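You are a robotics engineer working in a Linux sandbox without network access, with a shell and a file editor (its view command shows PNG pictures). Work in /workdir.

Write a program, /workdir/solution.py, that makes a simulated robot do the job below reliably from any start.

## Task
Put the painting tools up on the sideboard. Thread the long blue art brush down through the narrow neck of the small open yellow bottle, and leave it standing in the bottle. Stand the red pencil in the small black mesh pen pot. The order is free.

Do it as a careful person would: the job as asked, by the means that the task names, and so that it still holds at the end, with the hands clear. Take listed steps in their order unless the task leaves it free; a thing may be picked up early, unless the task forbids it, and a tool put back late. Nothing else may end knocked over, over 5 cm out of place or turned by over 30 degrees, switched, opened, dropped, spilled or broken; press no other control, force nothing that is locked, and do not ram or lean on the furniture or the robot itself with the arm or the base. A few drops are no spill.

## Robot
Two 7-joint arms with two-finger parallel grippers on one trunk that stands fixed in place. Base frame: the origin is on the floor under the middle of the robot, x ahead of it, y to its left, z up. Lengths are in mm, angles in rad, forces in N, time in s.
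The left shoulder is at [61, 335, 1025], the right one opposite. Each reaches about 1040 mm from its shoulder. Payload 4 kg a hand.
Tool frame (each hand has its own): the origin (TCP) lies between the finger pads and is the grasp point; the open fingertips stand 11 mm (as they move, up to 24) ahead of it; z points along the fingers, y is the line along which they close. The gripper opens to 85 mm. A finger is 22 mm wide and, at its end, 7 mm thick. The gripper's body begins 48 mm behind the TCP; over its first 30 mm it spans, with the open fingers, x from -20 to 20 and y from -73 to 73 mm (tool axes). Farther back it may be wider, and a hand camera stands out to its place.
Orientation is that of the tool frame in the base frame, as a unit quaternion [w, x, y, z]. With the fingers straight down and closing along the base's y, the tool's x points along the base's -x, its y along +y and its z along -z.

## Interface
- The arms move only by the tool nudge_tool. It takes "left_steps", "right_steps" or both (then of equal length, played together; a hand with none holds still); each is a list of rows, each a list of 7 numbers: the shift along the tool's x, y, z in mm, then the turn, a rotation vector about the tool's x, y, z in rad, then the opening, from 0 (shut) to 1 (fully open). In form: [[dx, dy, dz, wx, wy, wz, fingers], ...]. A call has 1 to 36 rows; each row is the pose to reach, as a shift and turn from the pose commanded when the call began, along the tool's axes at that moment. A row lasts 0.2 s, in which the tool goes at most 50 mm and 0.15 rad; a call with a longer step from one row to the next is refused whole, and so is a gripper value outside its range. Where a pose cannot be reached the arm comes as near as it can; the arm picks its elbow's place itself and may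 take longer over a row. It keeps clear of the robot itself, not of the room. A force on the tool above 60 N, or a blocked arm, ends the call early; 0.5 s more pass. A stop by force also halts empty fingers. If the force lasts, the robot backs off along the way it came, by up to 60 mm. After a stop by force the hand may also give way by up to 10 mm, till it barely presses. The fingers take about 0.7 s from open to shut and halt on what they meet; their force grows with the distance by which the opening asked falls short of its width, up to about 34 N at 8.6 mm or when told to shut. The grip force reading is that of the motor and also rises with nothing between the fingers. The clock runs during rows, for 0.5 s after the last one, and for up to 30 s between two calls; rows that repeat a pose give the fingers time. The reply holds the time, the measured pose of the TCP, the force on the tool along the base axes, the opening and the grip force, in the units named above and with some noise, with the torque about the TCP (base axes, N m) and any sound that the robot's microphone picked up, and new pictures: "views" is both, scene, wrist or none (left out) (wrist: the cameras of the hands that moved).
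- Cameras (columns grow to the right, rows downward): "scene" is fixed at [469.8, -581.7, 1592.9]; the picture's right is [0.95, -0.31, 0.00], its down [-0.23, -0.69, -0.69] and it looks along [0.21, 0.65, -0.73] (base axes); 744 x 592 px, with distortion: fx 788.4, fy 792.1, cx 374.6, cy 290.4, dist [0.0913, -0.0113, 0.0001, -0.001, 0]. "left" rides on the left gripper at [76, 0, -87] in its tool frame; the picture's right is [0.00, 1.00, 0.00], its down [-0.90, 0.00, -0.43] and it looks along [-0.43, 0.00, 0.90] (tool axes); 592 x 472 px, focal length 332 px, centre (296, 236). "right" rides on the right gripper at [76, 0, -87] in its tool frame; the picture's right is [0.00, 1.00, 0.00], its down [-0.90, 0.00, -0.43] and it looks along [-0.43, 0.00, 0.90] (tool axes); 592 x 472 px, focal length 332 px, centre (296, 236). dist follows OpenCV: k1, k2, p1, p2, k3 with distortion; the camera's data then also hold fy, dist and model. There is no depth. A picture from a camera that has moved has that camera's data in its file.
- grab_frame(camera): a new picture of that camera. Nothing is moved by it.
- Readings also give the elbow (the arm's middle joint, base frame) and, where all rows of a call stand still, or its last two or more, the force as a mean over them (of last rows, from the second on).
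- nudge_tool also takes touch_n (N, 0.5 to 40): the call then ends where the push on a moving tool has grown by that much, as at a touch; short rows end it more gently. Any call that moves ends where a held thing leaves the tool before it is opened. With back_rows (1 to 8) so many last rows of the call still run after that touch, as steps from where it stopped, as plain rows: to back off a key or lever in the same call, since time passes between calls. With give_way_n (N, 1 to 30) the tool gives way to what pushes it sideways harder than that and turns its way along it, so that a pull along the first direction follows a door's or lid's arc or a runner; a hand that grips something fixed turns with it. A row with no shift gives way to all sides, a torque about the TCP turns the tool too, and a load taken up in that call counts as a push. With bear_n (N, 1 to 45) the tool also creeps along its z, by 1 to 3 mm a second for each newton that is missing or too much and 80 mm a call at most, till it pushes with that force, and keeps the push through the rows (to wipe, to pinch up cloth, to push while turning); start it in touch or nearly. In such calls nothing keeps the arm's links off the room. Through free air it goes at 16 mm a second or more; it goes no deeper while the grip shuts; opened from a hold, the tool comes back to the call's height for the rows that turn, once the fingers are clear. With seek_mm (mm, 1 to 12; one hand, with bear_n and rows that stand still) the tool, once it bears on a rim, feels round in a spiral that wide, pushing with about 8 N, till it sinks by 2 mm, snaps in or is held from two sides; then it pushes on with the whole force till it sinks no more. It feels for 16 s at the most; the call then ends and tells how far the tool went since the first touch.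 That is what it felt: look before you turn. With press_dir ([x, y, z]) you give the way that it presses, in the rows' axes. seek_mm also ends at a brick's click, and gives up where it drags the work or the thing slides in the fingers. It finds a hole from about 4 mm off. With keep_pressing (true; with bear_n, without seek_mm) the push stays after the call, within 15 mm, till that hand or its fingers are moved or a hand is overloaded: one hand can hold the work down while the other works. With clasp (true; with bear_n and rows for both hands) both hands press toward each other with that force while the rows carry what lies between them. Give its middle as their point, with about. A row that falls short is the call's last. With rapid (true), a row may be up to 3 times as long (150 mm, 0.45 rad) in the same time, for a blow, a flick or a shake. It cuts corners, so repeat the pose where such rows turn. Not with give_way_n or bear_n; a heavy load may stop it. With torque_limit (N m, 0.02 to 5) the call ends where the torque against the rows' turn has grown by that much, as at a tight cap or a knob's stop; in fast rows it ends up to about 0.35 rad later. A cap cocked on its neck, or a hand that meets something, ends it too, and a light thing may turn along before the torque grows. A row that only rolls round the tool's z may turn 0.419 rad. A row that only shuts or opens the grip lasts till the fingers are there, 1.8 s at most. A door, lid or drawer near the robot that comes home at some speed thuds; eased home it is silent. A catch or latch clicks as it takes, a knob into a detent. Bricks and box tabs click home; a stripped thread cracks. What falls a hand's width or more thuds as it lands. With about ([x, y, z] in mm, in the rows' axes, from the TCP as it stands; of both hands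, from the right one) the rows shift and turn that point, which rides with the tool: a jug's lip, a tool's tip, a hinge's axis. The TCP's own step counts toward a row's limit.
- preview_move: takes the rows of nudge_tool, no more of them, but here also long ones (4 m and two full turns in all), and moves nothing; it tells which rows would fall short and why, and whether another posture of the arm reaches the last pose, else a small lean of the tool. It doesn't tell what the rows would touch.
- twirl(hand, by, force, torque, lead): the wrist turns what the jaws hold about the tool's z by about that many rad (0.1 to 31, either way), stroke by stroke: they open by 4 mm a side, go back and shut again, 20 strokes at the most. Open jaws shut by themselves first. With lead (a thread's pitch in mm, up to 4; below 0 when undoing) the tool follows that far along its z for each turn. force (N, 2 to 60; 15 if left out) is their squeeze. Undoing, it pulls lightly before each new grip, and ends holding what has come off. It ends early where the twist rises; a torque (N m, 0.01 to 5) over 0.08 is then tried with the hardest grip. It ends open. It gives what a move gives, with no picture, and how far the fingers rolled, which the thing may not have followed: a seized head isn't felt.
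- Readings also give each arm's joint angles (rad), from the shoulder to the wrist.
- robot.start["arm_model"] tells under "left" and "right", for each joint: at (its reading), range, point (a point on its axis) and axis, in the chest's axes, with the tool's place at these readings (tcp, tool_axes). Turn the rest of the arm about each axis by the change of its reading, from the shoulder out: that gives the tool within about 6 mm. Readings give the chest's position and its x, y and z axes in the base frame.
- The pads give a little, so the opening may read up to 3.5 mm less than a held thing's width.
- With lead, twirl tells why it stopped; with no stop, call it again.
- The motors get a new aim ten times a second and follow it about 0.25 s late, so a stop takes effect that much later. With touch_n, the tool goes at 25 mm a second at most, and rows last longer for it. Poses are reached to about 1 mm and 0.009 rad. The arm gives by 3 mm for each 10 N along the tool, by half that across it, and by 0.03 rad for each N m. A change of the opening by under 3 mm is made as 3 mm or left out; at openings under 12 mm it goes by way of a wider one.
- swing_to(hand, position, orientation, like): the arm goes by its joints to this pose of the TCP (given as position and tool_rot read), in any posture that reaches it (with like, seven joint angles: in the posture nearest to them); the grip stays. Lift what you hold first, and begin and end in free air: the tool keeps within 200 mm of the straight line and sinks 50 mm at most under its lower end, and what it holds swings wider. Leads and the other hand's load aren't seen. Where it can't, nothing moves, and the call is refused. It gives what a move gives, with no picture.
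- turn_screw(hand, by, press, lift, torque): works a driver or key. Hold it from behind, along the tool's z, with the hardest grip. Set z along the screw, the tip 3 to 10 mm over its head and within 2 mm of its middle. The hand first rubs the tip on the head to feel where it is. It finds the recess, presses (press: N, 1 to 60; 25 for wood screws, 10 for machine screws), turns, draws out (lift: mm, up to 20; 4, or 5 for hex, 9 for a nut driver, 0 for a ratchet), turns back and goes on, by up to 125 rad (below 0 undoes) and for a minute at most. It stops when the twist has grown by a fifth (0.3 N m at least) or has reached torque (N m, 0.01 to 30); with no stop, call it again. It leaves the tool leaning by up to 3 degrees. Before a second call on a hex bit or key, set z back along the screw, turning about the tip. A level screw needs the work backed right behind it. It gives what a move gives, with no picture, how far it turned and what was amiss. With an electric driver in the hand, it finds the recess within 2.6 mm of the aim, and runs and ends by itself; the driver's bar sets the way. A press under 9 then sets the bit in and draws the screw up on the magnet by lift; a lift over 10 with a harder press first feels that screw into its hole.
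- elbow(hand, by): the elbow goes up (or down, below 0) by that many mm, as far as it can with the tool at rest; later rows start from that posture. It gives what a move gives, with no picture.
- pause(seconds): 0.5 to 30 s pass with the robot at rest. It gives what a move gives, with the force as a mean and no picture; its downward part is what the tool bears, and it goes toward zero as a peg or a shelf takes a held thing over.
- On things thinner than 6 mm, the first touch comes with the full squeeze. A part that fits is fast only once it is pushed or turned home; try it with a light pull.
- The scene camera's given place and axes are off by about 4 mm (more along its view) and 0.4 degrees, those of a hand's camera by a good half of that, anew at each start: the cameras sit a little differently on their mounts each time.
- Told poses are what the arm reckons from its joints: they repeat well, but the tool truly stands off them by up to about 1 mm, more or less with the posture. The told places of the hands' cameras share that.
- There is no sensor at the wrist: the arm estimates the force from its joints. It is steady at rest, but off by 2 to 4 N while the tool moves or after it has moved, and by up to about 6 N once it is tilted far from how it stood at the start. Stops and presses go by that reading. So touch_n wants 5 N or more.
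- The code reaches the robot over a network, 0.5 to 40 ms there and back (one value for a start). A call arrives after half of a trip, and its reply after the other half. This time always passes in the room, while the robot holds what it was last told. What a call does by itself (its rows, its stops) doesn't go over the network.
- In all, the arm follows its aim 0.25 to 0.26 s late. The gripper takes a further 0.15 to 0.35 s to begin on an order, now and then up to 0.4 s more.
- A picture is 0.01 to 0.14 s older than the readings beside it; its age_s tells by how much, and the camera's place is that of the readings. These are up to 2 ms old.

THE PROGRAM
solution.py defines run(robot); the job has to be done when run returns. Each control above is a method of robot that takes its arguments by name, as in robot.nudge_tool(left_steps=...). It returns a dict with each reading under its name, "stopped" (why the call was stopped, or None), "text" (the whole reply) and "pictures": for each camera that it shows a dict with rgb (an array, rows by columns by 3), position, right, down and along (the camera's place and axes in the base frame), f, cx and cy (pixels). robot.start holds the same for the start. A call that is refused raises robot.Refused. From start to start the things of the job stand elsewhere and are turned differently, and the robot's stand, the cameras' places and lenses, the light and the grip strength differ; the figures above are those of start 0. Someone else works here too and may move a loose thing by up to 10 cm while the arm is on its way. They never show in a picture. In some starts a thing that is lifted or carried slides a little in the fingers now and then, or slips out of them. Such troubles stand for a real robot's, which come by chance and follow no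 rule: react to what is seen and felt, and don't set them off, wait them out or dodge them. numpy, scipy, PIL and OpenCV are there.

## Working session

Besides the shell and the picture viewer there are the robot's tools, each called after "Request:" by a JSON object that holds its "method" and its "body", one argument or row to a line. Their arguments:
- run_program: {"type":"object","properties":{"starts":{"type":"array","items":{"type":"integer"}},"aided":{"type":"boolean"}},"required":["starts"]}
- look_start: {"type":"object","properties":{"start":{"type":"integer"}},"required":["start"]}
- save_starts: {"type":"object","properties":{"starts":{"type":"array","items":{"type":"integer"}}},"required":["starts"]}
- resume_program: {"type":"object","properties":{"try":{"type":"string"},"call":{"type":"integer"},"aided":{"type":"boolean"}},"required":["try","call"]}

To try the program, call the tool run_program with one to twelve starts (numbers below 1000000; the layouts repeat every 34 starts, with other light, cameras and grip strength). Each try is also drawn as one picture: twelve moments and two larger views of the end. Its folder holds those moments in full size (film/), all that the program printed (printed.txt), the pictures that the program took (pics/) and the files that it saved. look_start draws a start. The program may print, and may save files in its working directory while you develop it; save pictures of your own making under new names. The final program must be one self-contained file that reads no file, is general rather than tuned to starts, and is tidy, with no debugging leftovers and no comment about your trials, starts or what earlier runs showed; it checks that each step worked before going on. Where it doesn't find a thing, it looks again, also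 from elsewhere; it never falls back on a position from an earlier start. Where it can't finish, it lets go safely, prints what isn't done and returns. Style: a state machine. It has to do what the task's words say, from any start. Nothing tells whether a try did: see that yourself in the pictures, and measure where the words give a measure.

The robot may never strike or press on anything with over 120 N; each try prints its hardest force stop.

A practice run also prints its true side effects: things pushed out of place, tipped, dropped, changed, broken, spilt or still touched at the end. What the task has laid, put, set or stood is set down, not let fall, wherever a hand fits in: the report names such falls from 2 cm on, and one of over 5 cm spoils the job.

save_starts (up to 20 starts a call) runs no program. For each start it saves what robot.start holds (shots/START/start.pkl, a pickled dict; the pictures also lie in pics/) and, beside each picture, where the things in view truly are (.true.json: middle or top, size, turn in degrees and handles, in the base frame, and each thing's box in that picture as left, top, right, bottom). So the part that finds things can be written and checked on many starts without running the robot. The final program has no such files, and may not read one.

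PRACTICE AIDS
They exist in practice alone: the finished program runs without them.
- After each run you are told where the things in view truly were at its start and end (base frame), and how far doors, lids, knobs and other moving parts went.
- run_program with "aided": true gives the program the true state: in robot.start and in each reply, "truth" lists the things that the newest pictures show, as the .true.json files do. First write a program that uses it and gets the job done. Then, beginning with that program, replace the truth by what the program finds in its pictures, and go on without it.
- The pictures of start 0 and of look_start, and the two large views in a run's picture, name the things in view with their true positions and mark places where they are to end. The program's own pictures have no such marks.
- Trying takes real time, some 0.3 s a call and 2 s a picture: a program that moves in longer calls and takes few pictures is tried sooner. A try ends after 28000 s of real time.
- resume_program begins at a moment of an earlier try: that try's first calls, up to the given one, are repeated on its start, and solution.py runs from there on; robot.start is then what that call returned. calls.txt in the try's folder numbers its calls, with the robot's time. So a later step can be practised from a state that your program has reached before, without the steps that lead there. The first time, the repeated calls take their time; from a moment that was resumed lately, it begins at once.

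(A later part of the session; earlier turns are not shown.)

```bash
cd /workdir && sed -n 1,460p solution.py
```

```text
"""Stand the red pencil in the mesh pen pot and the blue art brush in the yellow bottle.

For each of the two, one hand pinches the lying rod from above, turns it upright and lowers
it to the vessel's floor, while the other hand's camera measures rod and rim from two sides.
Lengths are in mm, angles in rad, places in the base frame unless they are called tool axes.
"""
from contextlib import suppress
from dataclasses import dataclass, replace
from itertools import islice, product
from typing import Callable

import cv2
import numpy as np
from scipy.optimize import least_squares
from scipy.spatial.transform import Rotation

X, Y, Z = np.eye(3)
TOP = 800.0                                   # height of the sideboard; each grasp feels for it
AREA = ((450.0, 1050.0), (-700.0, 700.0))     # the part of the room that is searched, x and y


def unit(v):
    return v / np.linalg.norm(v)


def heading(yaw):
    return np.array([np.cos(yaw), np.sin(yaw), 0.0])


def ramp(value, low, high):
    return np.clip((value - low) / (high - low), 0.0, 1.0)


def angle_between(a, b):
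    return float(np.arccos(np.clip(unit(a) @ unit(b), -1.0, 1.0)))


# ---------------------------------------------------------------- pictures

class View:
    """A picture with its camera, balanced so that the white furniture reads 1 in each colour."""

    def __init__(self, picture):
        self.place = np.array(picture["position"], float)
        self.axes = np.array([picture["right"], picture["down"], picture["along"]], float)
        self.focal = (picture["f"], picture.get("fy", picture["f"]))
        self.centre = (picture["cx"], picture["cy"])
        self.dist = np.array(picture.get("dist", np.zeros(5)), float)
        rgb = np.asarray(picture["rgb"], np.float32)
        level = rgb.mean(axis=2)
        white = np.median(rgb[level >= np.percentile(level, 65)], axis=0)
        r, g, b = cv2.split(cv2.GaussianBlur(rgb / np.maximum(white, 1.0), (0, 0), 0.6))
        self.light = (r + g + b) / 3
        self.blue = b - r
        self.red = r - g - 1.2 * np.maximum(g - b, 0)
        self.yellow = (ramp((g - b) / (g + 0.15), 0.07, 0.17)
                       * ramp((r - g) / (r + 0.15), 0.27, 0.19)).astype(np.float32)
        self.rims = {}          # vessel: where this picture shows the middle of its rim

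    def sample(self, channel, points):
        """The channel's values at a 2-D array of points; NaN where they are out of view."""
        x, y, depth = np.moveaxis((points - self.place) @ self.axes.T, -1, 0)
        x, y = x / np.maximum(depth, 1.0), y / np.maximum(depth, 1.0)
        k1, k2, p1, p2, k3 = self.dist
        r2 = np.minimum(x * x + y * y, 3.0)
        gain = 1 + r2 * (k1 + r2 * (k2 + r2 * k3))
        u = self.centre[0] + self.focal[0] * (x * gain + 2 * p1 * x * y + p2 * (r2 + 2 * x * x))
        v = self.centre[1] + self.focal[1] * (y * gain + p1 * (r2 + 2 * y * y) + 2 * p2 * x * y)
        u, v = (np.where(depth > 1.0, np.clip(w - 0.5, -9, 9999), -9).astype(np.float32)
                for w in (u, v))
        return cv2.remap(getattr(self, channel), u, v, cv2.INTER_LINEAR,
                         borderMode=cv2.BORDER_CONSTANT, borderValue=float("nan"))


def lattice(origin, axis_a, span_a, axis_b, span_b, step=1.0):
    """A grid of points in a plane: rows go along axis_a, columns along axis_b."""
    a, b = (np.arange(low, high + step / 2, step) for low, high in (span_a, span_b))
    return origin + a[:, None, None] * axis_a + b[None, :, None] * axis_b


def bare_top(views):
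    """A function that tells how far points on the sideboard are from its edges and its things."""
    grid = lattice(TOP * Z, X, AREA[0], Y, AREA[1], 2.0)
    bare = np.zeros(grid.shape[:2], bool)
    for view in views:
        light, blue = (np.nan_to_num(view.sample(channel, grid)) for channel in ("light", "blue"))
        edges = cv2.morphologyEx(light, cv2.MORPH_GRADIENT, np.ones((4, 4), np.uint8))
        bare |= (light > 0.55) & (edges < 0.1) & (np.abs(blue) < 0.1)
    distance = 2.0 * cv2.distanceTransform(bare.astype(np.uint8), cv2.DIST_L2, 3)

    def clearance(points):
        cells = np.clip((points - grid[0, 0])[:, :2] / 2.0, 0, np.array(bare.shape) - 1).astype(int)
        return float(distance[cells[:, 0], cells[:, 1]].min())

    return clearance


# ---------------------------------------------------------------- vessels

def ring(radius, height, degrees):
    """Probe points round a vessel: (away from the camera, sideways, above the sideboard)."""
    a = np.radians(degrees)
    return np.stack([radius * np.cos(a), radius * np.sin(a), np.full(len(a), height)], axis=1)


def probe(view, channel, places, *rings):
    """The channel's values at the rings' points, one row for each supposed place."""
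    points = np.vstack(rings)
    away = (places - view.place) * (1, 1, 0)
    away /= np.maximum(np.linalg.norm(away, axis=1, keepdims=True), 1e-6)
    frames = np.stack([away, np.cross(Z, away), np.broadcast_to(Z, away.shape)], axis=1)
    return view.sample(channel, places[:, None, :] + points @ frames)


ROUND = np.arange(0, 360, 15)


def bottle_likeness(view, places):
    """A yellow body of the right outline, with a dark opening on top."""
    body = [ring(19, z, [130, 180, 230]) for z in (12, 28, 44, 60)]
    beside = [ring(29, z, [90, 270]) for z in (10, 35, 60)]
    beside += [ring(30, 0, [150, 180, 210]), ring(25, 94, [-40, 0, 40])]
    outline = (np.nan_to_num(probe(view, "yellow", places, *body)).mean(axis=1)
               - np.nan_to_num(probe(view, "yellow", places, *beside)).mean(axis=1))
    opening = probe(view, "light", places, ring(6, 94, ROUND[::3])).mean(axis=1)
    wall = np.nan_to_num(probe(view, "light", places, *body)).mean(axis=1) + 1e-3
    neck = probe(view, "light", places, ring(14.5, 85, np.arange(110, 251, 20))).mean(axis=1)
    lip = np.percentile(probe(view, "light", places, ring(14, 94, ROUND)), 30, axis=1)
    return np.nan_to_num(outline * ramp(opening / wall, 0.95, 0.7)
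                         * ramp(np.minimum(neck, lip) / wall, 0.5, 0.75))


def pot_likeness(view, places):
    """A black rim over a black floor, with half open mesh between and light all round."""
    beside = [ring(50, z, [90, 270]) for z in (5, 50, 95)]
    beside += [ring(50, 0, [140, 180, 220]), ring(50, 98, [-40, 0, 40])]
    around = np.nan_to_num(probe(view, "light", places, *beside))
    ground = np.maximum(np.percentile(around, 70, axis=1, keepdims=True), 0.4)

    def dark(*rings):
        return np.nan_to_num(ramp(probe(view, "light", places, *rings) / ground, 0.65, 0.4)).mean(1)

    floor = dark(ring(12, 4, ROUND[::6]), ring(31, 4, ROUND[::2]))
    mesh = dark(ring(26, 98, ROUND[:4]), ring(26, 98, ROUND[-3:]))
    return (floor * dark(ring(38.5, 96, ROUND)) * ramp(mesh, 1.0, 0.85)
            - ramp(around / ground, 0.65, 0.4).mean(axis=1))


@dataclass(frozen=True)
class Vessel:
    name: str
    radius: float
    height: float
    floor: float            # height of the floor inside
    bore: float             # radius of the opening
    shows: float            # how far below the rim a rod inside can be seen
    perch: float            # a rod's foot is set this far from the middle,
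    lean: float             # and it meets the rim on that side at this angle
    likeness: Callable
    hint: Callable          # cheap test of where the likeness is worth working out
    rim: tuple              # (radius, height, weight) of the light and dark rings at the rim

    @property
    def depth(self):
        return self.height - self.floor


BOTTLE = Vessel("yellow bottle", 21.0, 94.0, 4.0, 12.0, 0.0, 0.0, 0.06, bottle_likeness,
                lambda view, at: view.sample("yellow", at + 25 * Z) > 0.4,
                ((10.6, 94.0, -1.0), (13.3, 94.0, 1.0)))
POT = Vessel("pen pot", 41.0, 98.0, 5.0, 36.0, 40.0, 14.0, 0.17, pot_likeness,
             lambda view, at: view.sample("light", at + 4 * Z) < 0.4,
             ((30.0, 95.0, 0.5), (38.5, 95.0, -1.0), (46.0, 95.0, 0.5)))


def find_vessel(view, vessel, near=None, within=160.0):
    """The middle of the vessel's rim and how well the picture fits it (0 to 1), or None."""
    if near is None:
        grid = lattice(TOP * Z, X, AREA[0], Y, AREA[1], 3.0)
    else:
        grid = lattice(np.append(near[:2], TOP), X, (-within, within), Y, (-within, within), 2.0)
    places = grid[vessel.hint(view, grid)]
    if not len(places):
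        return None
    scores = np.concatenate([vessel.likeness(view, part)
                             for part in np.array_split(places, len(places) // 8000 + 1)])
    if scores.max() < 0.55:
        return None
    fine = lattice(places[scores.argmax()], X, (-12, 12), Y, (-12, 12), 0.3).reshape(-1, 3)
    contrast = sum(weight * probe(view, "light", fine, ring(radius, height, ROUND)).mean(axis=1)
                   for radius, height, weight in vessel.rim)
    if np.isnan(contrast).all():
        return None
    return fine[np.nanargmax(contrast)] + vessel.height * Z, float(scores.max())


# ---------------------------------------------------------------- rods

@dataclass(frozen=True)
class Rod:
    name: str
    length: float
    paint: str              # the View channel that shows it
    pattern: tuple          # (mm from the butt, amount of paint colour there)
    bare: tuple             # unpainted length at the butt and at the tip
    firm: tuple             # from where to where, in mm from the butt, it can be pinched
    feet: tuple             # the ends that it may stand on, the better first: 0 butt, 1 tip

    def painted(self, from_butt):
        return np.interp(from_butt, *zip(*self.pattern))


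BRUSH = Rod("art brush", 225.0, "blue",
            ((-1, 0), (0, 0.25), (130, 1), (162, 0.9), (164, 0), (194, 0), (196, -0.9),
             (206, -1), (225, -0.2), (226, 0)), (0.0, 62.0), (58.0, 185.0), (0,))
PENCIL = Rod("pencil", 172.0, "red",
             ((-1, 0), (1, 0.7), (9, 0.7), (11, 0), (22, 0), (24, 1), (157, 1), (160, 0)),
             (0.0, 14.0), (12.0, 152.0), (1, 0))


def thin_paint(view, rod, grid):
    """The rod's colour on a grid of 1 mm, less all patches that are too broad for a rod."""
    paint = np.maximum(np.nan_to_num(view.sample(rod.paint, grid)), 0)
    paint = cv2.GaussianBlur(paint, (0, 0), 0.8)
    return cv2.morphologyEx(paint, cv2.MORPH_TOPHAT, np.ones((19, 19), np.uint8))


def strokes(view, rod, grid):
    """Straight strokes of the rod's colour on the grid, each as (middle, direction)."""
    paint = thin_paint(view, rod, grid)
    count, labels = cv2.connectedComponents((paint > 0.07).astype(np.uint8))
    points, weights, labels = grid[labels > 0], paint[labels > 0] - 0.06, labels[labels > 0]

    def fit(chosen):
        middle = np.average(points[chosen], axis=0, weights=weights[chosen])
        spread, axes = np.linalg.eigh(np.cov(points[chosen].T, aweights=weights[chosen]))
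        return middle, axes[:, 2], np.sqrt(np.abs(spread))

    found = []
    for label in np.flatnonzero(np.bincount(labels, minlength=count) >= 60):
        middle, along, spread = fit(labels == label)
        if spread[2] < max(6.0, 2.5 * spread[1]):
            continue
        for _ in range(3):
            offset = points - middle
            chosen = ((np.linalg.norm(np.cross(offset, along), axis=1) < 7.0)
                      & (np.abs(offset @ along) < 0.6 * rod.length))
            if chosen.sum() < 30:
                break
            middle, along, _ = fit(chosen)
        found.append((middle, along))
    return found


@dataclass
class Lying:
    """A rod on the sideboard, flat or propped on a vessel."""
    ends: np.ndarray        # butt and tip
    fit: float              # near 1 where all of it shows

    @property
    def propped(self):
        return self.ends[:, 2].max() > TOP + 50.0

    def moved_from(self, other):
        return float(np.linalg.norm(self.ends - other.ends, axis=1).max())

    def balls(self):
        """Balls (x, y, z, radius) along the rod."""
        return np.column_stack([np.linspace(*self.ends, 16), np.full(16, 4.0)])


def rod_profile(view, rod, origin, along, span):
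    """For each mm of a line: how much more of the rod's colour it has than its sides, and
    whether it is in view with nothing dark before it."""
    band = lattice(origin, along, span, unit(np.cross(Z, along)), (-11, 11))
    paint = np.nan_to_num(view.sample(rod.paint, band))
    sides = np.stack([paint[:, :3].mean(axis=1), paint[:, -3:].mean(axis=1)])
    ground = np.take_along_axis(sides, np.abs(sides).argmin(axis=0)[None], 0)[0]
    return (paint[:, 5:-5].mean(axis=1) - ground,
            np.nan_to_num(view.sample("light", band)).max(axis=1) > 0.3)


def place_along(view, rod, middle, line):
    """Where on a line, and which way round, the rod's pattern of colours fits best."""
    reach, found = 1.3 * rod.length, []
    pattern = rod.painted(np.arange(-25, rod.length + 25)).astype(np.float32)
    for along in (line, -line):
        profile, _ = rod_profile(view, rod, middle, along, (-reach, reach))
        match = cv2.matchTemplate(profile[None], pattern[None], cv2.TM_CCOEFF_NORMED)[0]
        butt = middle + (match.argmax() + 25 - reach) * along
        found.append(Lying(np.array([butt, butt + rod.length * along]), float(match.max())))
    return best_of(found)


def best_of(found):
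    return max(found, key=lambda lying: lying.fit, default=None)


def find_lying(view, rod):
    """The stroke on the sideboard that has the rod's pattern of colours, or None."""
    grid = lattice((TOP + 4) * Z, X, AREA[0], Y, AREA[1])
    best = best_of([place_along(view, rod, *stroke) for stroke in strokes(view, rod, grid)])
    return best if best and best.fit > 0.6 else None


def find_propped(sights, rod):
    """Where the rod is if views (view, lying) disagree on it since it is off the top, or None."""
    if len(sights) < 2:
        return None
    ends = np.vstack([lying.ends for _, lying in sights])
    normals = np.array([unit(np.cross(*(lying.ends - view.place))) for view, lying in sights])
    offsets = np.sum(normals * ends[::2], axis=1)
    if np.abs(ends @ normals.T - offsets).max() < 25.0:
        return None
    line = np.linalg.svd(normals)[2][2]
    middle = np.linalg.pinv([*normals, line]) @ [*offsets, line @ ends.mean(axis=0)]
    best = best_of([place_along(view, rod, middle, line) for view, _ in sights])
    return best if best.propped and best.ends[:, 2].min() > TOP - 30.0 else None


def lying_fit(view, rod, lying):
    """How well (0 to 1) the part of the rod that nothing dark hides shows at about its place."""
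    along = unit(lying.ends[1] - lying.ends[0])
    profile, shown = rod_profile(view, rod, lying.ends[0], along, (-40, rod.length + 40))
    profile, from_butt = profile[shown], np.flatnonzero(shown) - 40.0
    patterns = np.array([rod.painted(from_butt - shift) for shift in range(-8, 9)])
    if len(profile) < 80 or profile.std() < 0.01 or patterns.std(axis=1).min() < 0.1:
        return 0.0
    return float(np.corrcoef(profile, patterns)[0, 1:].max())


def sight_stroke(view, rod, anchor, toward, gate):
    """The stroke that runs from about the anchor toward a direction, as seen in one view:
    the normal of its plane through the camera and the ray to where its paint ends, or None."""
    sight = unit(anchor - view.place)
    side = unit(np.cross(sight, toward))
    ahead = unit(toward - (toward @ side) * side)
    best, longest = None, 20
    for middle, along in strokes(view, rod, lattice(anchor, ahead, (10, 200), side, (-130, 130))):
        along = along * np.sign(along @ ahead)
        root = middle + ((anchor - middle) @ along) * along
        if np.linalg.norm(root - anchor) > gate or along @ ahead < 0.5:
            continue
        across = np.cross(np.cross(ahead, side), along)
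        band = lattice(root, along, (0, rod.length), across, (-20, 20))
        profile = thin_paint(view, rod, band)[:, 17:24].max(axis=1)
        painted = np.flatnonzero(profile > max(0.07, 0.33 * np.percentile(profile, 90)))
        if len(painted) > longest:
            runs = np.split(painted, np.flatnonzero(np.diff(painted) > 20) + 1)
            end = root + max(runs, key=len)[-1] * along
            best = unit(np.cross(root - view.place, along)), unit(end - view.place)
            longest = len(painted)
    return best


def nearest_point(lines):
    """The point nearest to some lines (point, direction), and its greatest distance from them."""
    across = [np.eye(3) - np.outer(way, way) for _, way in lines]
    point = np.linalg.pinv(sum(across)) @ sum(m @ at for m, (at, _) in zip(across, lines))
    return point, max(np.linalg.norm(m @ (point - at)) for m, (at, _) in zip(across, lines))


def find_raised(views, rod, anchor, toward, gate):
    """From two views, where a raised rod's paint ends and its direction to there, or None."""
    sights = [sight_stroke(view, rod, anchor, toward, gate) for view in views]
    if any(sight is None for sight in sights):
        return None
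    along = np.cross(sights[0][0], sights[1][0])
    if np.linalg.norm(along) < 0.2:
        return None
    end, miss = nearest_point([(view.place, ray) for view, (_, ray) in zip(views, sights)])
    return (end, unit(along) * np.sign(along @ toward)) if miss < 5.0 else None


def standing_fit(views, rod, vessel, needed):
    """How well (0 to 1) so many of the views agree that the rod has its foot on the vessel's
    floor and leans on its rim. Every such pose is tried, with either end down."""
    views = [view for view in views if vessel in view.rims]
    if len(views) < needed:
        return 0.0
    inner = vessel.radius - 4.0
    feet = lattice(-vessel.depth * Z, X, (-inner, inner), Y, (-inner, inner), 3.0).reshape(-1, 3)
    feet = feet[np.linalg.norm(feet[:, :2], axis=1) <= inner, None]
    ups = ring(vessel.bore - 4.0, 0.0, np.arange(0, 360, 7.5)) - feet
    ups /= np.linalg.norm(ups, axis=2, keepdims=True)
    along = np.arange(vessel.depth - vessel.shows + 4.0, rod.length + 30.0, 4.0)
    points = (feet[:, :, None] + along[:, None] * ups[:, :, None]).reshape(-1, len(along), 3)
    shown = np.array([view.sample(rod.paint, view.rims[vessel] + points) > 0.08 for view in views])
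    best = 0.0
    for from_butt in (along, rod.length - along):
        painted = rod.painted(from_butt) > 0.2
        beyond = np.abs(along - along[painted][-1] - 22.0) < 12.0
        fits = shown[..., painted].mean(axis=2) - shown[..., beyond].mean(axis=2)
        best = max(best, np.sort(fits, axis=0)[-needed].max())
    return float(best)


# ---------------------------------------------------------------- hands

PINCH = np.array([0.0, 0.0, 20.0])      # where a rod taken off a flat top sits, in tool axes
CAMERA = np.array([76.0, 0.0, -87.0])   # the hand's camera, in tool axes
OPEN, AJAR, SHUT = 85.0, 34.0, 0.0


class Setback(Exception):
    """A step did not turn out as it should."""


def rotation(vector):
    return Rotation.from_rotvec(vector).as_matrix()


def turn_between(a, b):
    """The shortest turn that takes one direction to another, as a rotation vector."""
    axis = np.cross(a, b)
    return axis * angle_between(a, b) / max(np.linalg.norm(axis), 1e-9)


def wrap(angle):
    return (angle + np.pi) % (2 * np.pi) - np.pi


class Pose:
    """A tool pose. Its yaw counts whole turns, so that paths wind the wrist the right way."""

    def __init__(self, place, axes, yaw_near):
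        self.place, self.axes = np.asarray(place, float), axes
        self.yaw = yaw_near + wrap(np.arctan2(axes[0, 1], -axes[1, 1]) - yaw_near)

    @classmethod
    def aimed(cls, yaw, pitch, local, point):
        """Fingers raised by pitch from straight down toward yaw, with the camera on their upper
        side and with the tool's point `local` at `point`."""
        axes = rotation(yaw * Z) @ rotation(-pitch * Y) @ np.diag([1.0, -1.0, -1.0])
        return cls(point - axes @ local, axes, yaw)

    def at(self, local):
        return self.place + local @ self.axes.T

    def local(self, point):
        return (point - self.place) @ self.axes

    def shifted(self, by):
        return Pose(self.place + by, self.axes, self.yaw)

    def turned(self, by, about):
        axes = rotation(by) @ self.axes
        return Pose(self.at(about) - axes @ about, axes, self.yaw + by[2])

    def turn_to(self, other):
        return Rotation.from_matrix(self.axes.T @ other.axes).as_rotvec()

    def way_to(self, goal, about=PINCH, step=35.0, turn_step=0.12):
        """Even steps to the goal: the tool's point `about` goes straight, the fingers swing the
        shortest way and the hand rolls round them."""
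        spin = goal.yaw - self.yaw
        swing = turn_between(self.axes[:, 2], goal.axes[:, 2])
        roll = wrap(self.turned(swing, about).turn_to(goal)[2] + spin) - spin
        shift = goal.at(about) - self.at(about)
```

View /workdir/runs/027_start2008/film.png

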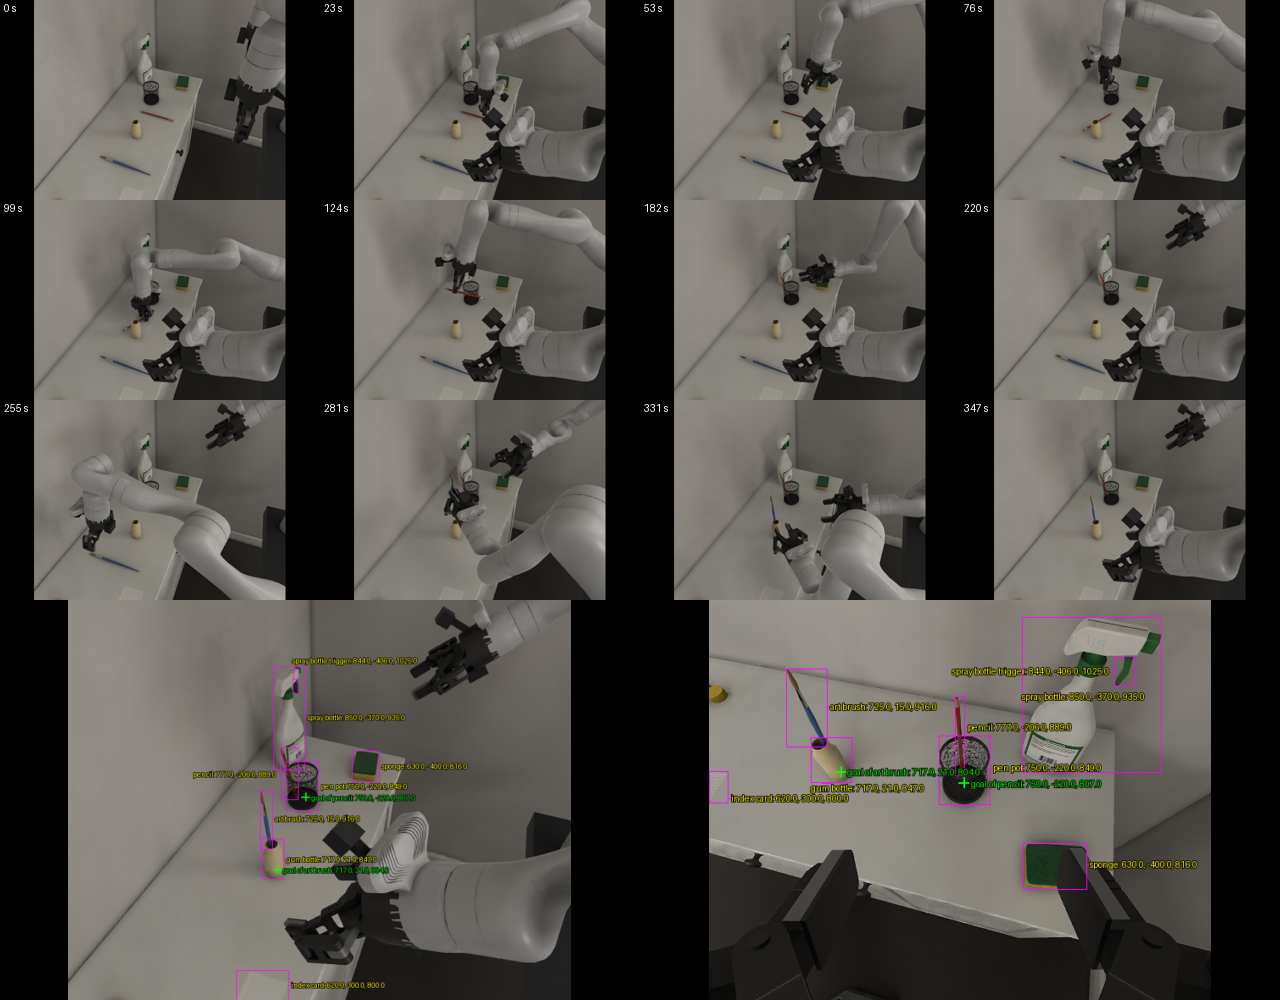

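```bash
cd /workdir && sed -n 460,900p solution.py
```

```text
        shift = goal.at(about) - self.at(about)
        turn = np.hypot(roll, np.linalg.norm(swing))
        length = np.linalg.norm(shift) + turn * np.linalg.norm(about)
        count = int(np.ceil(max(length / step, turn / turn_step, 1)))
        way = []
        for part in np.arange(1, count + 1) / count:
            axes = rotation(part * swing) @ self.axes @ rotation(part * roll * Z)
            place = self.at(about) + part * shift - axes @ about
            way.append(Pose(place, axes, self.yaw + part * spin))
        return way

    def route(self, goals, about=PINCH, step=35.0, turn_step=0.2):
        """The steps through several goals, for trying a way out beforehand."""
        legs = zip([self, *goals[:-1]], goals)
        return [pose for a, b in legs for pose in a.way_to(b, about, step, turn_step)]

    def hull(self, width):
        """Balls (x, y, z, radius) that cover hand and wrist at this opening."""
        balls = [(0, 0, -75, 40), (0, 0, -115, 44), (0, 0, -160, 48), (0, 0, -210, 48),
                 (0, 0, -260, 50), (0, 0, -310, 55), (-43, 0, -100, 31), (78, 0, -97, 32),
                 (55, 0, -155, 35)]
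        for side in (-1, 1):
            balls += [(0, side * (width / 2), 10, 12), (0, side * (width / 2 + 18), -22, 17),
                      (0, side * (width / 4 + 36), -45, 18), (0, side * 53, -70, 19)]
        balls = np.array(balls, float)
        return np.column_stack([self.at(balls[:, :3]), balls[:, 3]])


def room(balls, posts):
    """The least gap between balls and upright cylinders (middle of the top, radius)."""
    least = np.inf
    for top, radius in posts:
        out = np.linalg.norm(balls[:, :2] - top[:2], axis=1) - radius
        over = balls[:, 2] - top[2]
        gaps = np.where((out > 0) & (over > 0), np.hypot(out, over), np.maximum(out, over))
        least = min(least, float((gaps - balls[:, 3]).min()))
    return least


def gap(balls, others):
    apart = np.linalg.norm(balls[:, None, :3] - others[None, :, :3], axis=2)
    return float((apart - balls[:, None, 3] - others[None, :, 3]).min())


class Hand:
    """One arm with its gripper and camera."""

    def __init__(self, robot, name):
        self.robot, self.name = robot, name
        self.side = 1.0 if name == "left" else -1.0
        self.model = {key: np.array(value) for key, value in robot.start["arm_model"][name].items()}
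        self.chest = np.array(robot.start["chest position"])
        shoulder, elbow, wrist = self.model["point"][1::2]
        self.shoulder = self.chest + shoulder
        self.reach = np.linalg.norm(elbow - shoulder) + np.linalg.norm(wrist - elbow) - 12.0
        self.wrist = -np.linalg.norm(self.model["tcp"] - wrist) * Z
        self.asked = OPEN
        self.read(robot.start, self.bearing(robot.start[name + "_position"])
                  + self.model["axis"][6, 2] * self.model["at"][6])

    def read(self, reply, yaw_near):
        w, x, y, z = reply[self.name + "_tool_rot"]
        axes = Rotation.from_quat([x, y, z, w]).as_matrix()
        self.pose = Pose(reply[self.name + "_position"], axes, yaw_near)
        self.width = reply[self.name + "_opening"]
        self.joints = np.array(reply[self.name + "_joint angles"])

    @property
    def holding(self):
        return self.asked == SHUT and 3.0 < self.width < 14.0

    def bearing(self, point):
        return float(np.arctan2(point[1] - self.shoulder[1], point[0] - self.shoulder[0]))

    def reaches(self, pose):
        return np.linalg.norm(pose.at(self.wrist) - self.shoulder) <= self.reach

    def eased(self, pose):
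        """The pose, leant about the pinch toward the shoulder as far as the arm's length needs."""
        if self.reaches(pose):
            return pose
        axis = pose.axes.T @ np.cross(heading(self.bearing(pose.place)), Z)
        turns = np.outer(np.arange(0.02, 1.0, 0.02), pose.axes @ unit(axis * (0.25, 1.0, 0.0)))
        wrists = pose.at(PINCH) + rotation(turns) @ pose.axes @ (self.wrist - PINCH)
        excess = np.maximum(np.linalg.norm(wrists - self.shoulder, axis=1) - self.reach, 0.0)
        return pose.turned(turns[excess.argmin()], PINCH)

    def pose_at(self, joints):
        model = self.model
        place, axes = model["tcp"], model["tool_axes"].T
        for joint in reversed(range(7)):
            turn = rotation((joints[joint] - model["at"][joint]) * model["axis"][joint])
            pivot = model["point"][joint]
            place, axes = pivot + turn @ (place - pivot), turn @ axes
        return Pose(self.chest + place, axes, 0.0)

    def posture(self, pose):
        """Joint angles for the pose with the elbow up and the wrist unwound, or None."""
        def misfit(joints):
            reached = self.pose_at(joints)
            return [*(reached.place - pose.place) / 200.0, *reached.turn_to(pose), 0.2 * joints[2]]

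        guess = [self.model["axis"][0, 2] * self.bearing(pose.at(self.wrist)), 0.5, 0.0, 1.9, 0.0,
                 1.0 if pose.axes[2, 2] < -0.75 else -1.0, 0.0]
        low, high = self.model["range"].T
        result = least_squares(misfit, np.clip(guess, low + 0.25, high - 0.25),
                               bounds=(low + 0.2, high - 0.2))
        return result.x if result.cost < 3e-4 else None

    def rows(self, poses):
        """The poses as rows for this hand; their turns run on past half a turn."""
        rows, last = [], np.zeros(3)
        for pose in poses:
            turn = self.pose.turn_to(pose)
            if np.linalg.norm(turn - last) > np.pi:
                turn -= 2 * np.pi * unit(turn)
            rows.append([*self.pose.local(pose.place).tolist(), *turn.tolist(), self.asked / OPEN])
            last = turn
        return {self.name + "_steps": rows}

    def can_follow(self, goals):
        try:
            route = self.pose.route(goals, step=90.0, turn_step=0.5)
            reply = self.robot.preview_move(**self.rows(route))
        except self.robot.Refused:
            return False
        return "would fall short" not in reply["text"]

    def call(self, control, **arguments):
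        """Runs one control; tells whether something stopped it."""
        held = self.holding
        try:
            reply = control(**arguments)
        except self.robot.Refused as refusal:
            raise Setback(f"the {self.name} arm refused a move: {refusal}") from refusal
        self.read(reply, self.pose.yaw)
        if held and not self.holding:
            raise Setback("it left the fingers")
        return bool(reply["stopped"])

    def play(self, poses, **options):
        return self.call(self.robot.nudge_tool, **self.rows(poses), **options)

    def raise_elbow(self):
        self.call(self.robot.elbow, hand=self.name, by=200.0)

    def swing(self, goal):
        """A move of the empty hand by its joints, high above the things."""
        posture = self.posture(goal)
        if posture is None:
            raise Setback(f"the {self.name} arm does not reach there")
        x, y, z, w = Rotation.from_matrix(goal.axes).as_quat().tolist()
        for _ in range(3):
            try:
                stopped = self.call(self.robot.swing_to, hand=self.name, like=posture.tolist(),
                                    position=goal.place.tolist(), orientation=[w, x, y, z])
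            except Setback:
                continue        # the robot's own search for a way may succeed the next time
            if stopped or np.linalg.norm(self.pose.place - goal.place) > 10.0:
                raise Setback(f"the {self.name} arm was stopped on its way")
            self.pose = Pose(self.pose.place, self.pose.axes, goal.yaw)
            return
        raise Setback(f"the {self.name} arm found no way")

    def move(self, goal, about=PINCH, step=35.0):
        """A move through free air."""
        while True:
            way = self.pose.way_to(goal, about, step)
            part = way[:22]
            if self.play(part + part[-1:]):
                raise Setback(f"the {self.name} arm was stopped on its way")
            if (np.linalg.norm(self.pose.place - part[-1].place) > 10.0
                    or np.linalg.norm(self.pose.turn_to(part[-1])) > 0.08):
                raise Setback(f"the {self.name} arm fell short")
            if len(part) == len(way):
                return

    def travel(self, goal, posts, about=PINCH, load=()):
        """A move that goes over any posts in the way of hand or load (points in tool axes)."""
        def free(pose):
            carried = [(*point, 5.0) for point in pose.at(np.reshape(load, (-1, 3)))]
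            return room(np.vstack([pose.hull(self.asked), *carried]), [*posts, (TOP * Z, np.inf)])

        ways = [[goal]] + [[self.eased(end.shifted(max(height - end.at(about)[2], 0.0) * Z))
                            for end in (self.pose, goal)] + [goal]
                           for height in TOP + np.arange(150.0, 350.0, 45.0)]
        enough = min(free(self.pose), max(free(goal), 3.0), 18.0) - 3.0
        for way in ways:
            if all(free(pose) >= enough for pose in self.pose.route(way, about)):
                for pose in way:
                    self.move(pose, about)
                return
        raise Setback(f"the {self.name} arm has no free way")

    def feel(self, goal, step):
        """A slow move that ends at a touch; tells whether it did."""
        way = self.pose.way_to(goal, step=step)
        return any(self.play(way[i:i + 36], touch_n=6.0) for i in range(0, len(way), 36))

    def grip(self, width):
        self.asked = width
        self.play([self.pose] * 2)

    def rest(self):
        """Draws the empty hand back from the sideboard, to where its camera looks over it."""
        rest = Pose.aimed(-0.25 * self.side, 0.9, np.zeros(3),
                          np.array([510.0, 275.0 * self.side, TOP + 360.0]))
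        if np.linalg.norm(self.pose.place - rest.place) < 10.0 and self.asked == OPEN:
            return
        if self.pose.place[2] < TOP + 280.0:
            self.move(self.eased(self.pose.shifted((TOP + 300.0 - self.pose.place[2]) * Z)))
        if self.asked != OPEN:
            self.grip(OPEN)
        self.swing(rest)


# ---------------------------------------------------------------- the job

HOLD = 135.0            # from the foot to the pinch: the fingers then stay well above the rim
CLEAR = 35.0            # how high above the rims a rod is carried
BEHIND = 26.0           # how far behind a lying rod the fingertips come down to drag it
SAG = 0.4               # by how much it may turn in the fingers unseen
SURE = 0.9              # the fit of a lying rod that shows whole
WEAK = 6.0              # the strain from which a grasp cannot be trusted


class Room:
    """The robot, and what its pictures have shown of the vessels."""

    def __init__(self, robot):
        self.robot = robot
        self.hands = [Hand(robot, "left"), Hand(robot, "right")]
        self.rims = {}          # vessel: middle of its rim
        self.filled = {}        # vessel: the rod that has been let go in it

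    def other(self, hand):
        return self.hands[hand is self.hands[0]]

    def rest(self):
        for hand in sorted(self.hands, key=lambda hand: -hand.pose.place[2]):
            hand.rest()

    def view(self, camera):
        return View(self.robot.grab_frame(camera=camera)["pictures"][camera])

    def look(self, *cameras):
        """Takes pictures and notes where they show the vessels; the nearest camera counts."""
        views = [self.view(camera) for camera in cameras]
        for vessel in (BOTTLE, POT):
            for view in views:
                found = find_vessel(view, vessel)
                if found and found[1] > 0.7:
                    view.rims[vessel] = found[0]
            seen = [view for view in views if vessel in view.rims]
            if seen:
                nearest = min(seen, key=lambda view: np.linalg.norm(view.rims[vessel] - view.place))
                self.rims[vessel] = nearest.rims[vessel]
        return views

    def walls(self):
        """The vessels as upright cylinders."""
        return [(rim, vessel.radius) for vessel, rim in self.rims.items()]

    def posts(self):
        """The vessels, and upright cylinders round the rods that stand in them."""
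        rods = [(self.rims[vessel] + (rod.length - vessel.depth) * Z, 1.7 * vessel.bore)
                for vessel, rod in self.filled.items()]
        return self.walls() + rods

    def carry_height(self):
        return TOP + max(BOTTLE.height, POT.height) + CLEAR


@dataclass
class Grasp:
    """A way to take a lying rod from above."""
    hand: Hand
    foot: int               # the end that will go down
    hold: float             # from that end to the pinch
    yaw: float              # about the hand's yaw, whole turns counted
    twist: float            # by how much the shutting fingers turn the rod
    pitch: float            # how the hand leans along the rod

    def line(self, lying):
        """The point that is pinched and the rod's direction from its foot."""
        up = unit(lying.ends[1 - self.foot] - lying.ends[self.foot])
        return lying.ends[self.foot] + self.hold * up, up

    def pose(self, lying):
        point, up = self.line(lying)
        yaw = self.yaw + wrap(np.arctan2(up[1], up[0]) + self.twist - self.yaw)
        return self.hand.eased(Pose.aimed(yaw, self.pitch, PINCH, point))

    def above(self, lying, height):
        return self.hand.eased(self.pose(lying).shifted(height * Z))

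    def turned(self, lying, part=1.0):
        """The rod as it lies when the fingers have turned it."""
        point, _ = self.line(lying)
        return Lying(point + (lying.ends - point) @ rotation(part * self.twist * Z).T, lying.fit)

    def strain(self, pose):
        """How far the hand leans and turns the rod: the more, the less of the pads is on it."""
        return np.abs(pose.axes[2, :2]) @ (8.0, 26.0) + 4.0 * abs(self.twist)

    def room(self, lying, posts):
        return min(room(self.above(lying, height).hull(AJAR), posts) for height in (0, 40, 90))


class Job:
    """Puts one rod into one vessel. Each state is a method that returns the next, or None."""

    MAX_SETBACKS = 8
    MAX_STEPS = 100
    MAX_DRAGS = 4

    def __init__(self, world, rod, vessel):
        self.world, self.rod, self.vessel = world, rod, vessel
        self.lying = None       # the rod on the sideboard
        self.doubted = None     # where it lay when a close look last failed to confirm that
        self.grasp = None
        self.failed = []        # the grasps that came to nothing since the rod was last lifted
        self.drags = 0          # how often it has been drawn nearer since then
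        self.foot = None        # the held rod's foot, in tool axes
        self.up = None          # its direction from the foot, in tool axes
        self.yaw = None         # the way the hand points at the vessel
        self.eyes = None        # the two poses from which the other hand watches
        self.retries = 0        # setbacks since the rod was taken up
        self.done = False

    def run(self):
        state, setbacks = self.recheck if self.done else self.locate, 0
        for _ in range(self.MAX_STEPS):
            try:
                state = state()
            except Setback as setback:
                print(f"The {self.rod.name}: {setback}.")
                state, setbacks = self.recover, setbacks + 1
            if state is None or setbacks > self.MAX_SETBACKS:
                break
        if state is not None:
            self.give_up()

    @property
    def hand(self):
        return self.grasp.hand

    @property
    def watcher(self):
        return self.world.other(self.hand)

    @property
    def holding(self):
        return self.grasp is not None and self.hand.holding

    @property
    def rim(self):
        return self.world.rims[self.vessel]

    # ---- finding

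    def stands(self, views, needed=2):
        """Notes and tells whether the views show the rod standing in the vessel."""
        self.done = standing_fit(views, self.rod, self.vessel, needed) > 0.7
        if self.done:
            self.world.filled[self.vessel] = self.rod
        return self.done

    def lies(self, views, fit):
        """Notes where the views best show the rod lying; tells whether that will do."""
        walls = self.world.walls()
        sights = [(view, lying) for view in views if (lying := find_lying(view, self.rod))]
        self.lying = find_propped(sights, self.rod)
        if self.lying is None or abs(room(self.lying.balls(), walls)) > 16.0:
            self.lying = best_of([flat for _, flat in sights if room(flat.balls(), walls) > -16.0])
        return self.lying is not None and self.lying.fit >= fit and self.vessel in self.world.rims

    def locate(self):
        self.grasp = self.foot = self.up = None
        self.world.rest()
        views = self.world.look("scene", "left", "right")
        if self.stands(views):
            return None
        return self.approach if self.lies(views, SURE) else self.search

    def search(self):
        """Looks along the sideboard with each hand in turn."""
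        views = self.world.look("scene")
        for hand in self.world.hands:
            for y, yaw in ((450.0, 0.0), (120.0, 0.0), (-50.0, -0.6)):
                hand.move(Pose.aimed(hand.side * yaw, 0.8, PINCH,
                                     np.array([610.0, hand.side * y, TOP + 300.0])))
                views += self.world.look(hand.name)
                if self.lies(views[-1:], SURE):
                    return self.approach
            hand.rest()
            if self.stands(views):
                return None
        if self.lies(views, 0.7):
            return self.approach
        raise Setback("cannot see " + (f"the {self.vessel.name}" if self.lying else "it"))

    # ---- picking up

    def cost(self, grasp, lying):
        """How awkward a grasp is; infinite where the arm is too short or the hand has no room."""
        hand, foot, hold = grasp.hand, grasp.foot, grasp.hold
        pose = grasp.pose(lying)
        tilt, roll = np.abs(pose.axes[2, :2])
        up = unit((grasp.line(lying)[1] @ pose.axes) * (1, 0, 1))
        if max(tilt, abs(up[2])) > 0.62 or roll > 0.15 or not hand.reaches(pose):
            return np.inf
        if grasp.twist and any(room(grasp.turned(lying, part).balls(), self.world.walls()) < 3.0
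                               for part in (0.5, 1.0)):
            return np.inf
        if (free := grasp.room(lying, self.world.posts())) <= 4.0:
            return np.inf
        return (grasp.strain(pose) + max(22 - free, 0) / 6
                + abs(hold - HOLD) / 30 + abs(hand.bearing(self.rim))
                + (1.8 * self.rod.feet.index(foot) if self.usable(foot, hold, up) else 6.0)
                + 2.0 * self.failed.count((hand, foot, hold)))

    def grasps(self, lying, holds, twists=(0.0,), pitches=(0.0,)):
        """The possible grasps, each as (cost, grasp), the best first."""
        rod, hands, ranked = self.rod, self.world.hands, []
        for hand, foot, hold, twist, pitch in product(hands, (0, 1), holds, twists, pitches):
            if not rod.firm[0] <= (rod.length - hold if foot else hold) <= rod.firm[1]:
                continue
            grasp = Grasp(hand, foot, hold, 0.0, twist, pitch)
            point, up = grasp.line(lying)
            winding = wrap(np.arctan2(up[1], up[0]) + twist - hand.bearing(point))
            grasp.yaw = hand.bearing(point) + winding
            if (cost := self.cost(grasp, lying) + 0.1 * abs(winding)) < np.inf:
                ranked.append((cost, grasp))
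                if abs(winding) > 2.8:
                    other_way = grasp.yaw - 2 * np.pi * np.sign(winding)
                    ranked.append((cost + 0.1, replace(grasp, yaw=other_way)))
        return sorted(ranked, key=lambda item: item[0])

    def choose_grasp(self):
        """A plain grasp if there is a good one, else the best of all that the arm can follow."""
```

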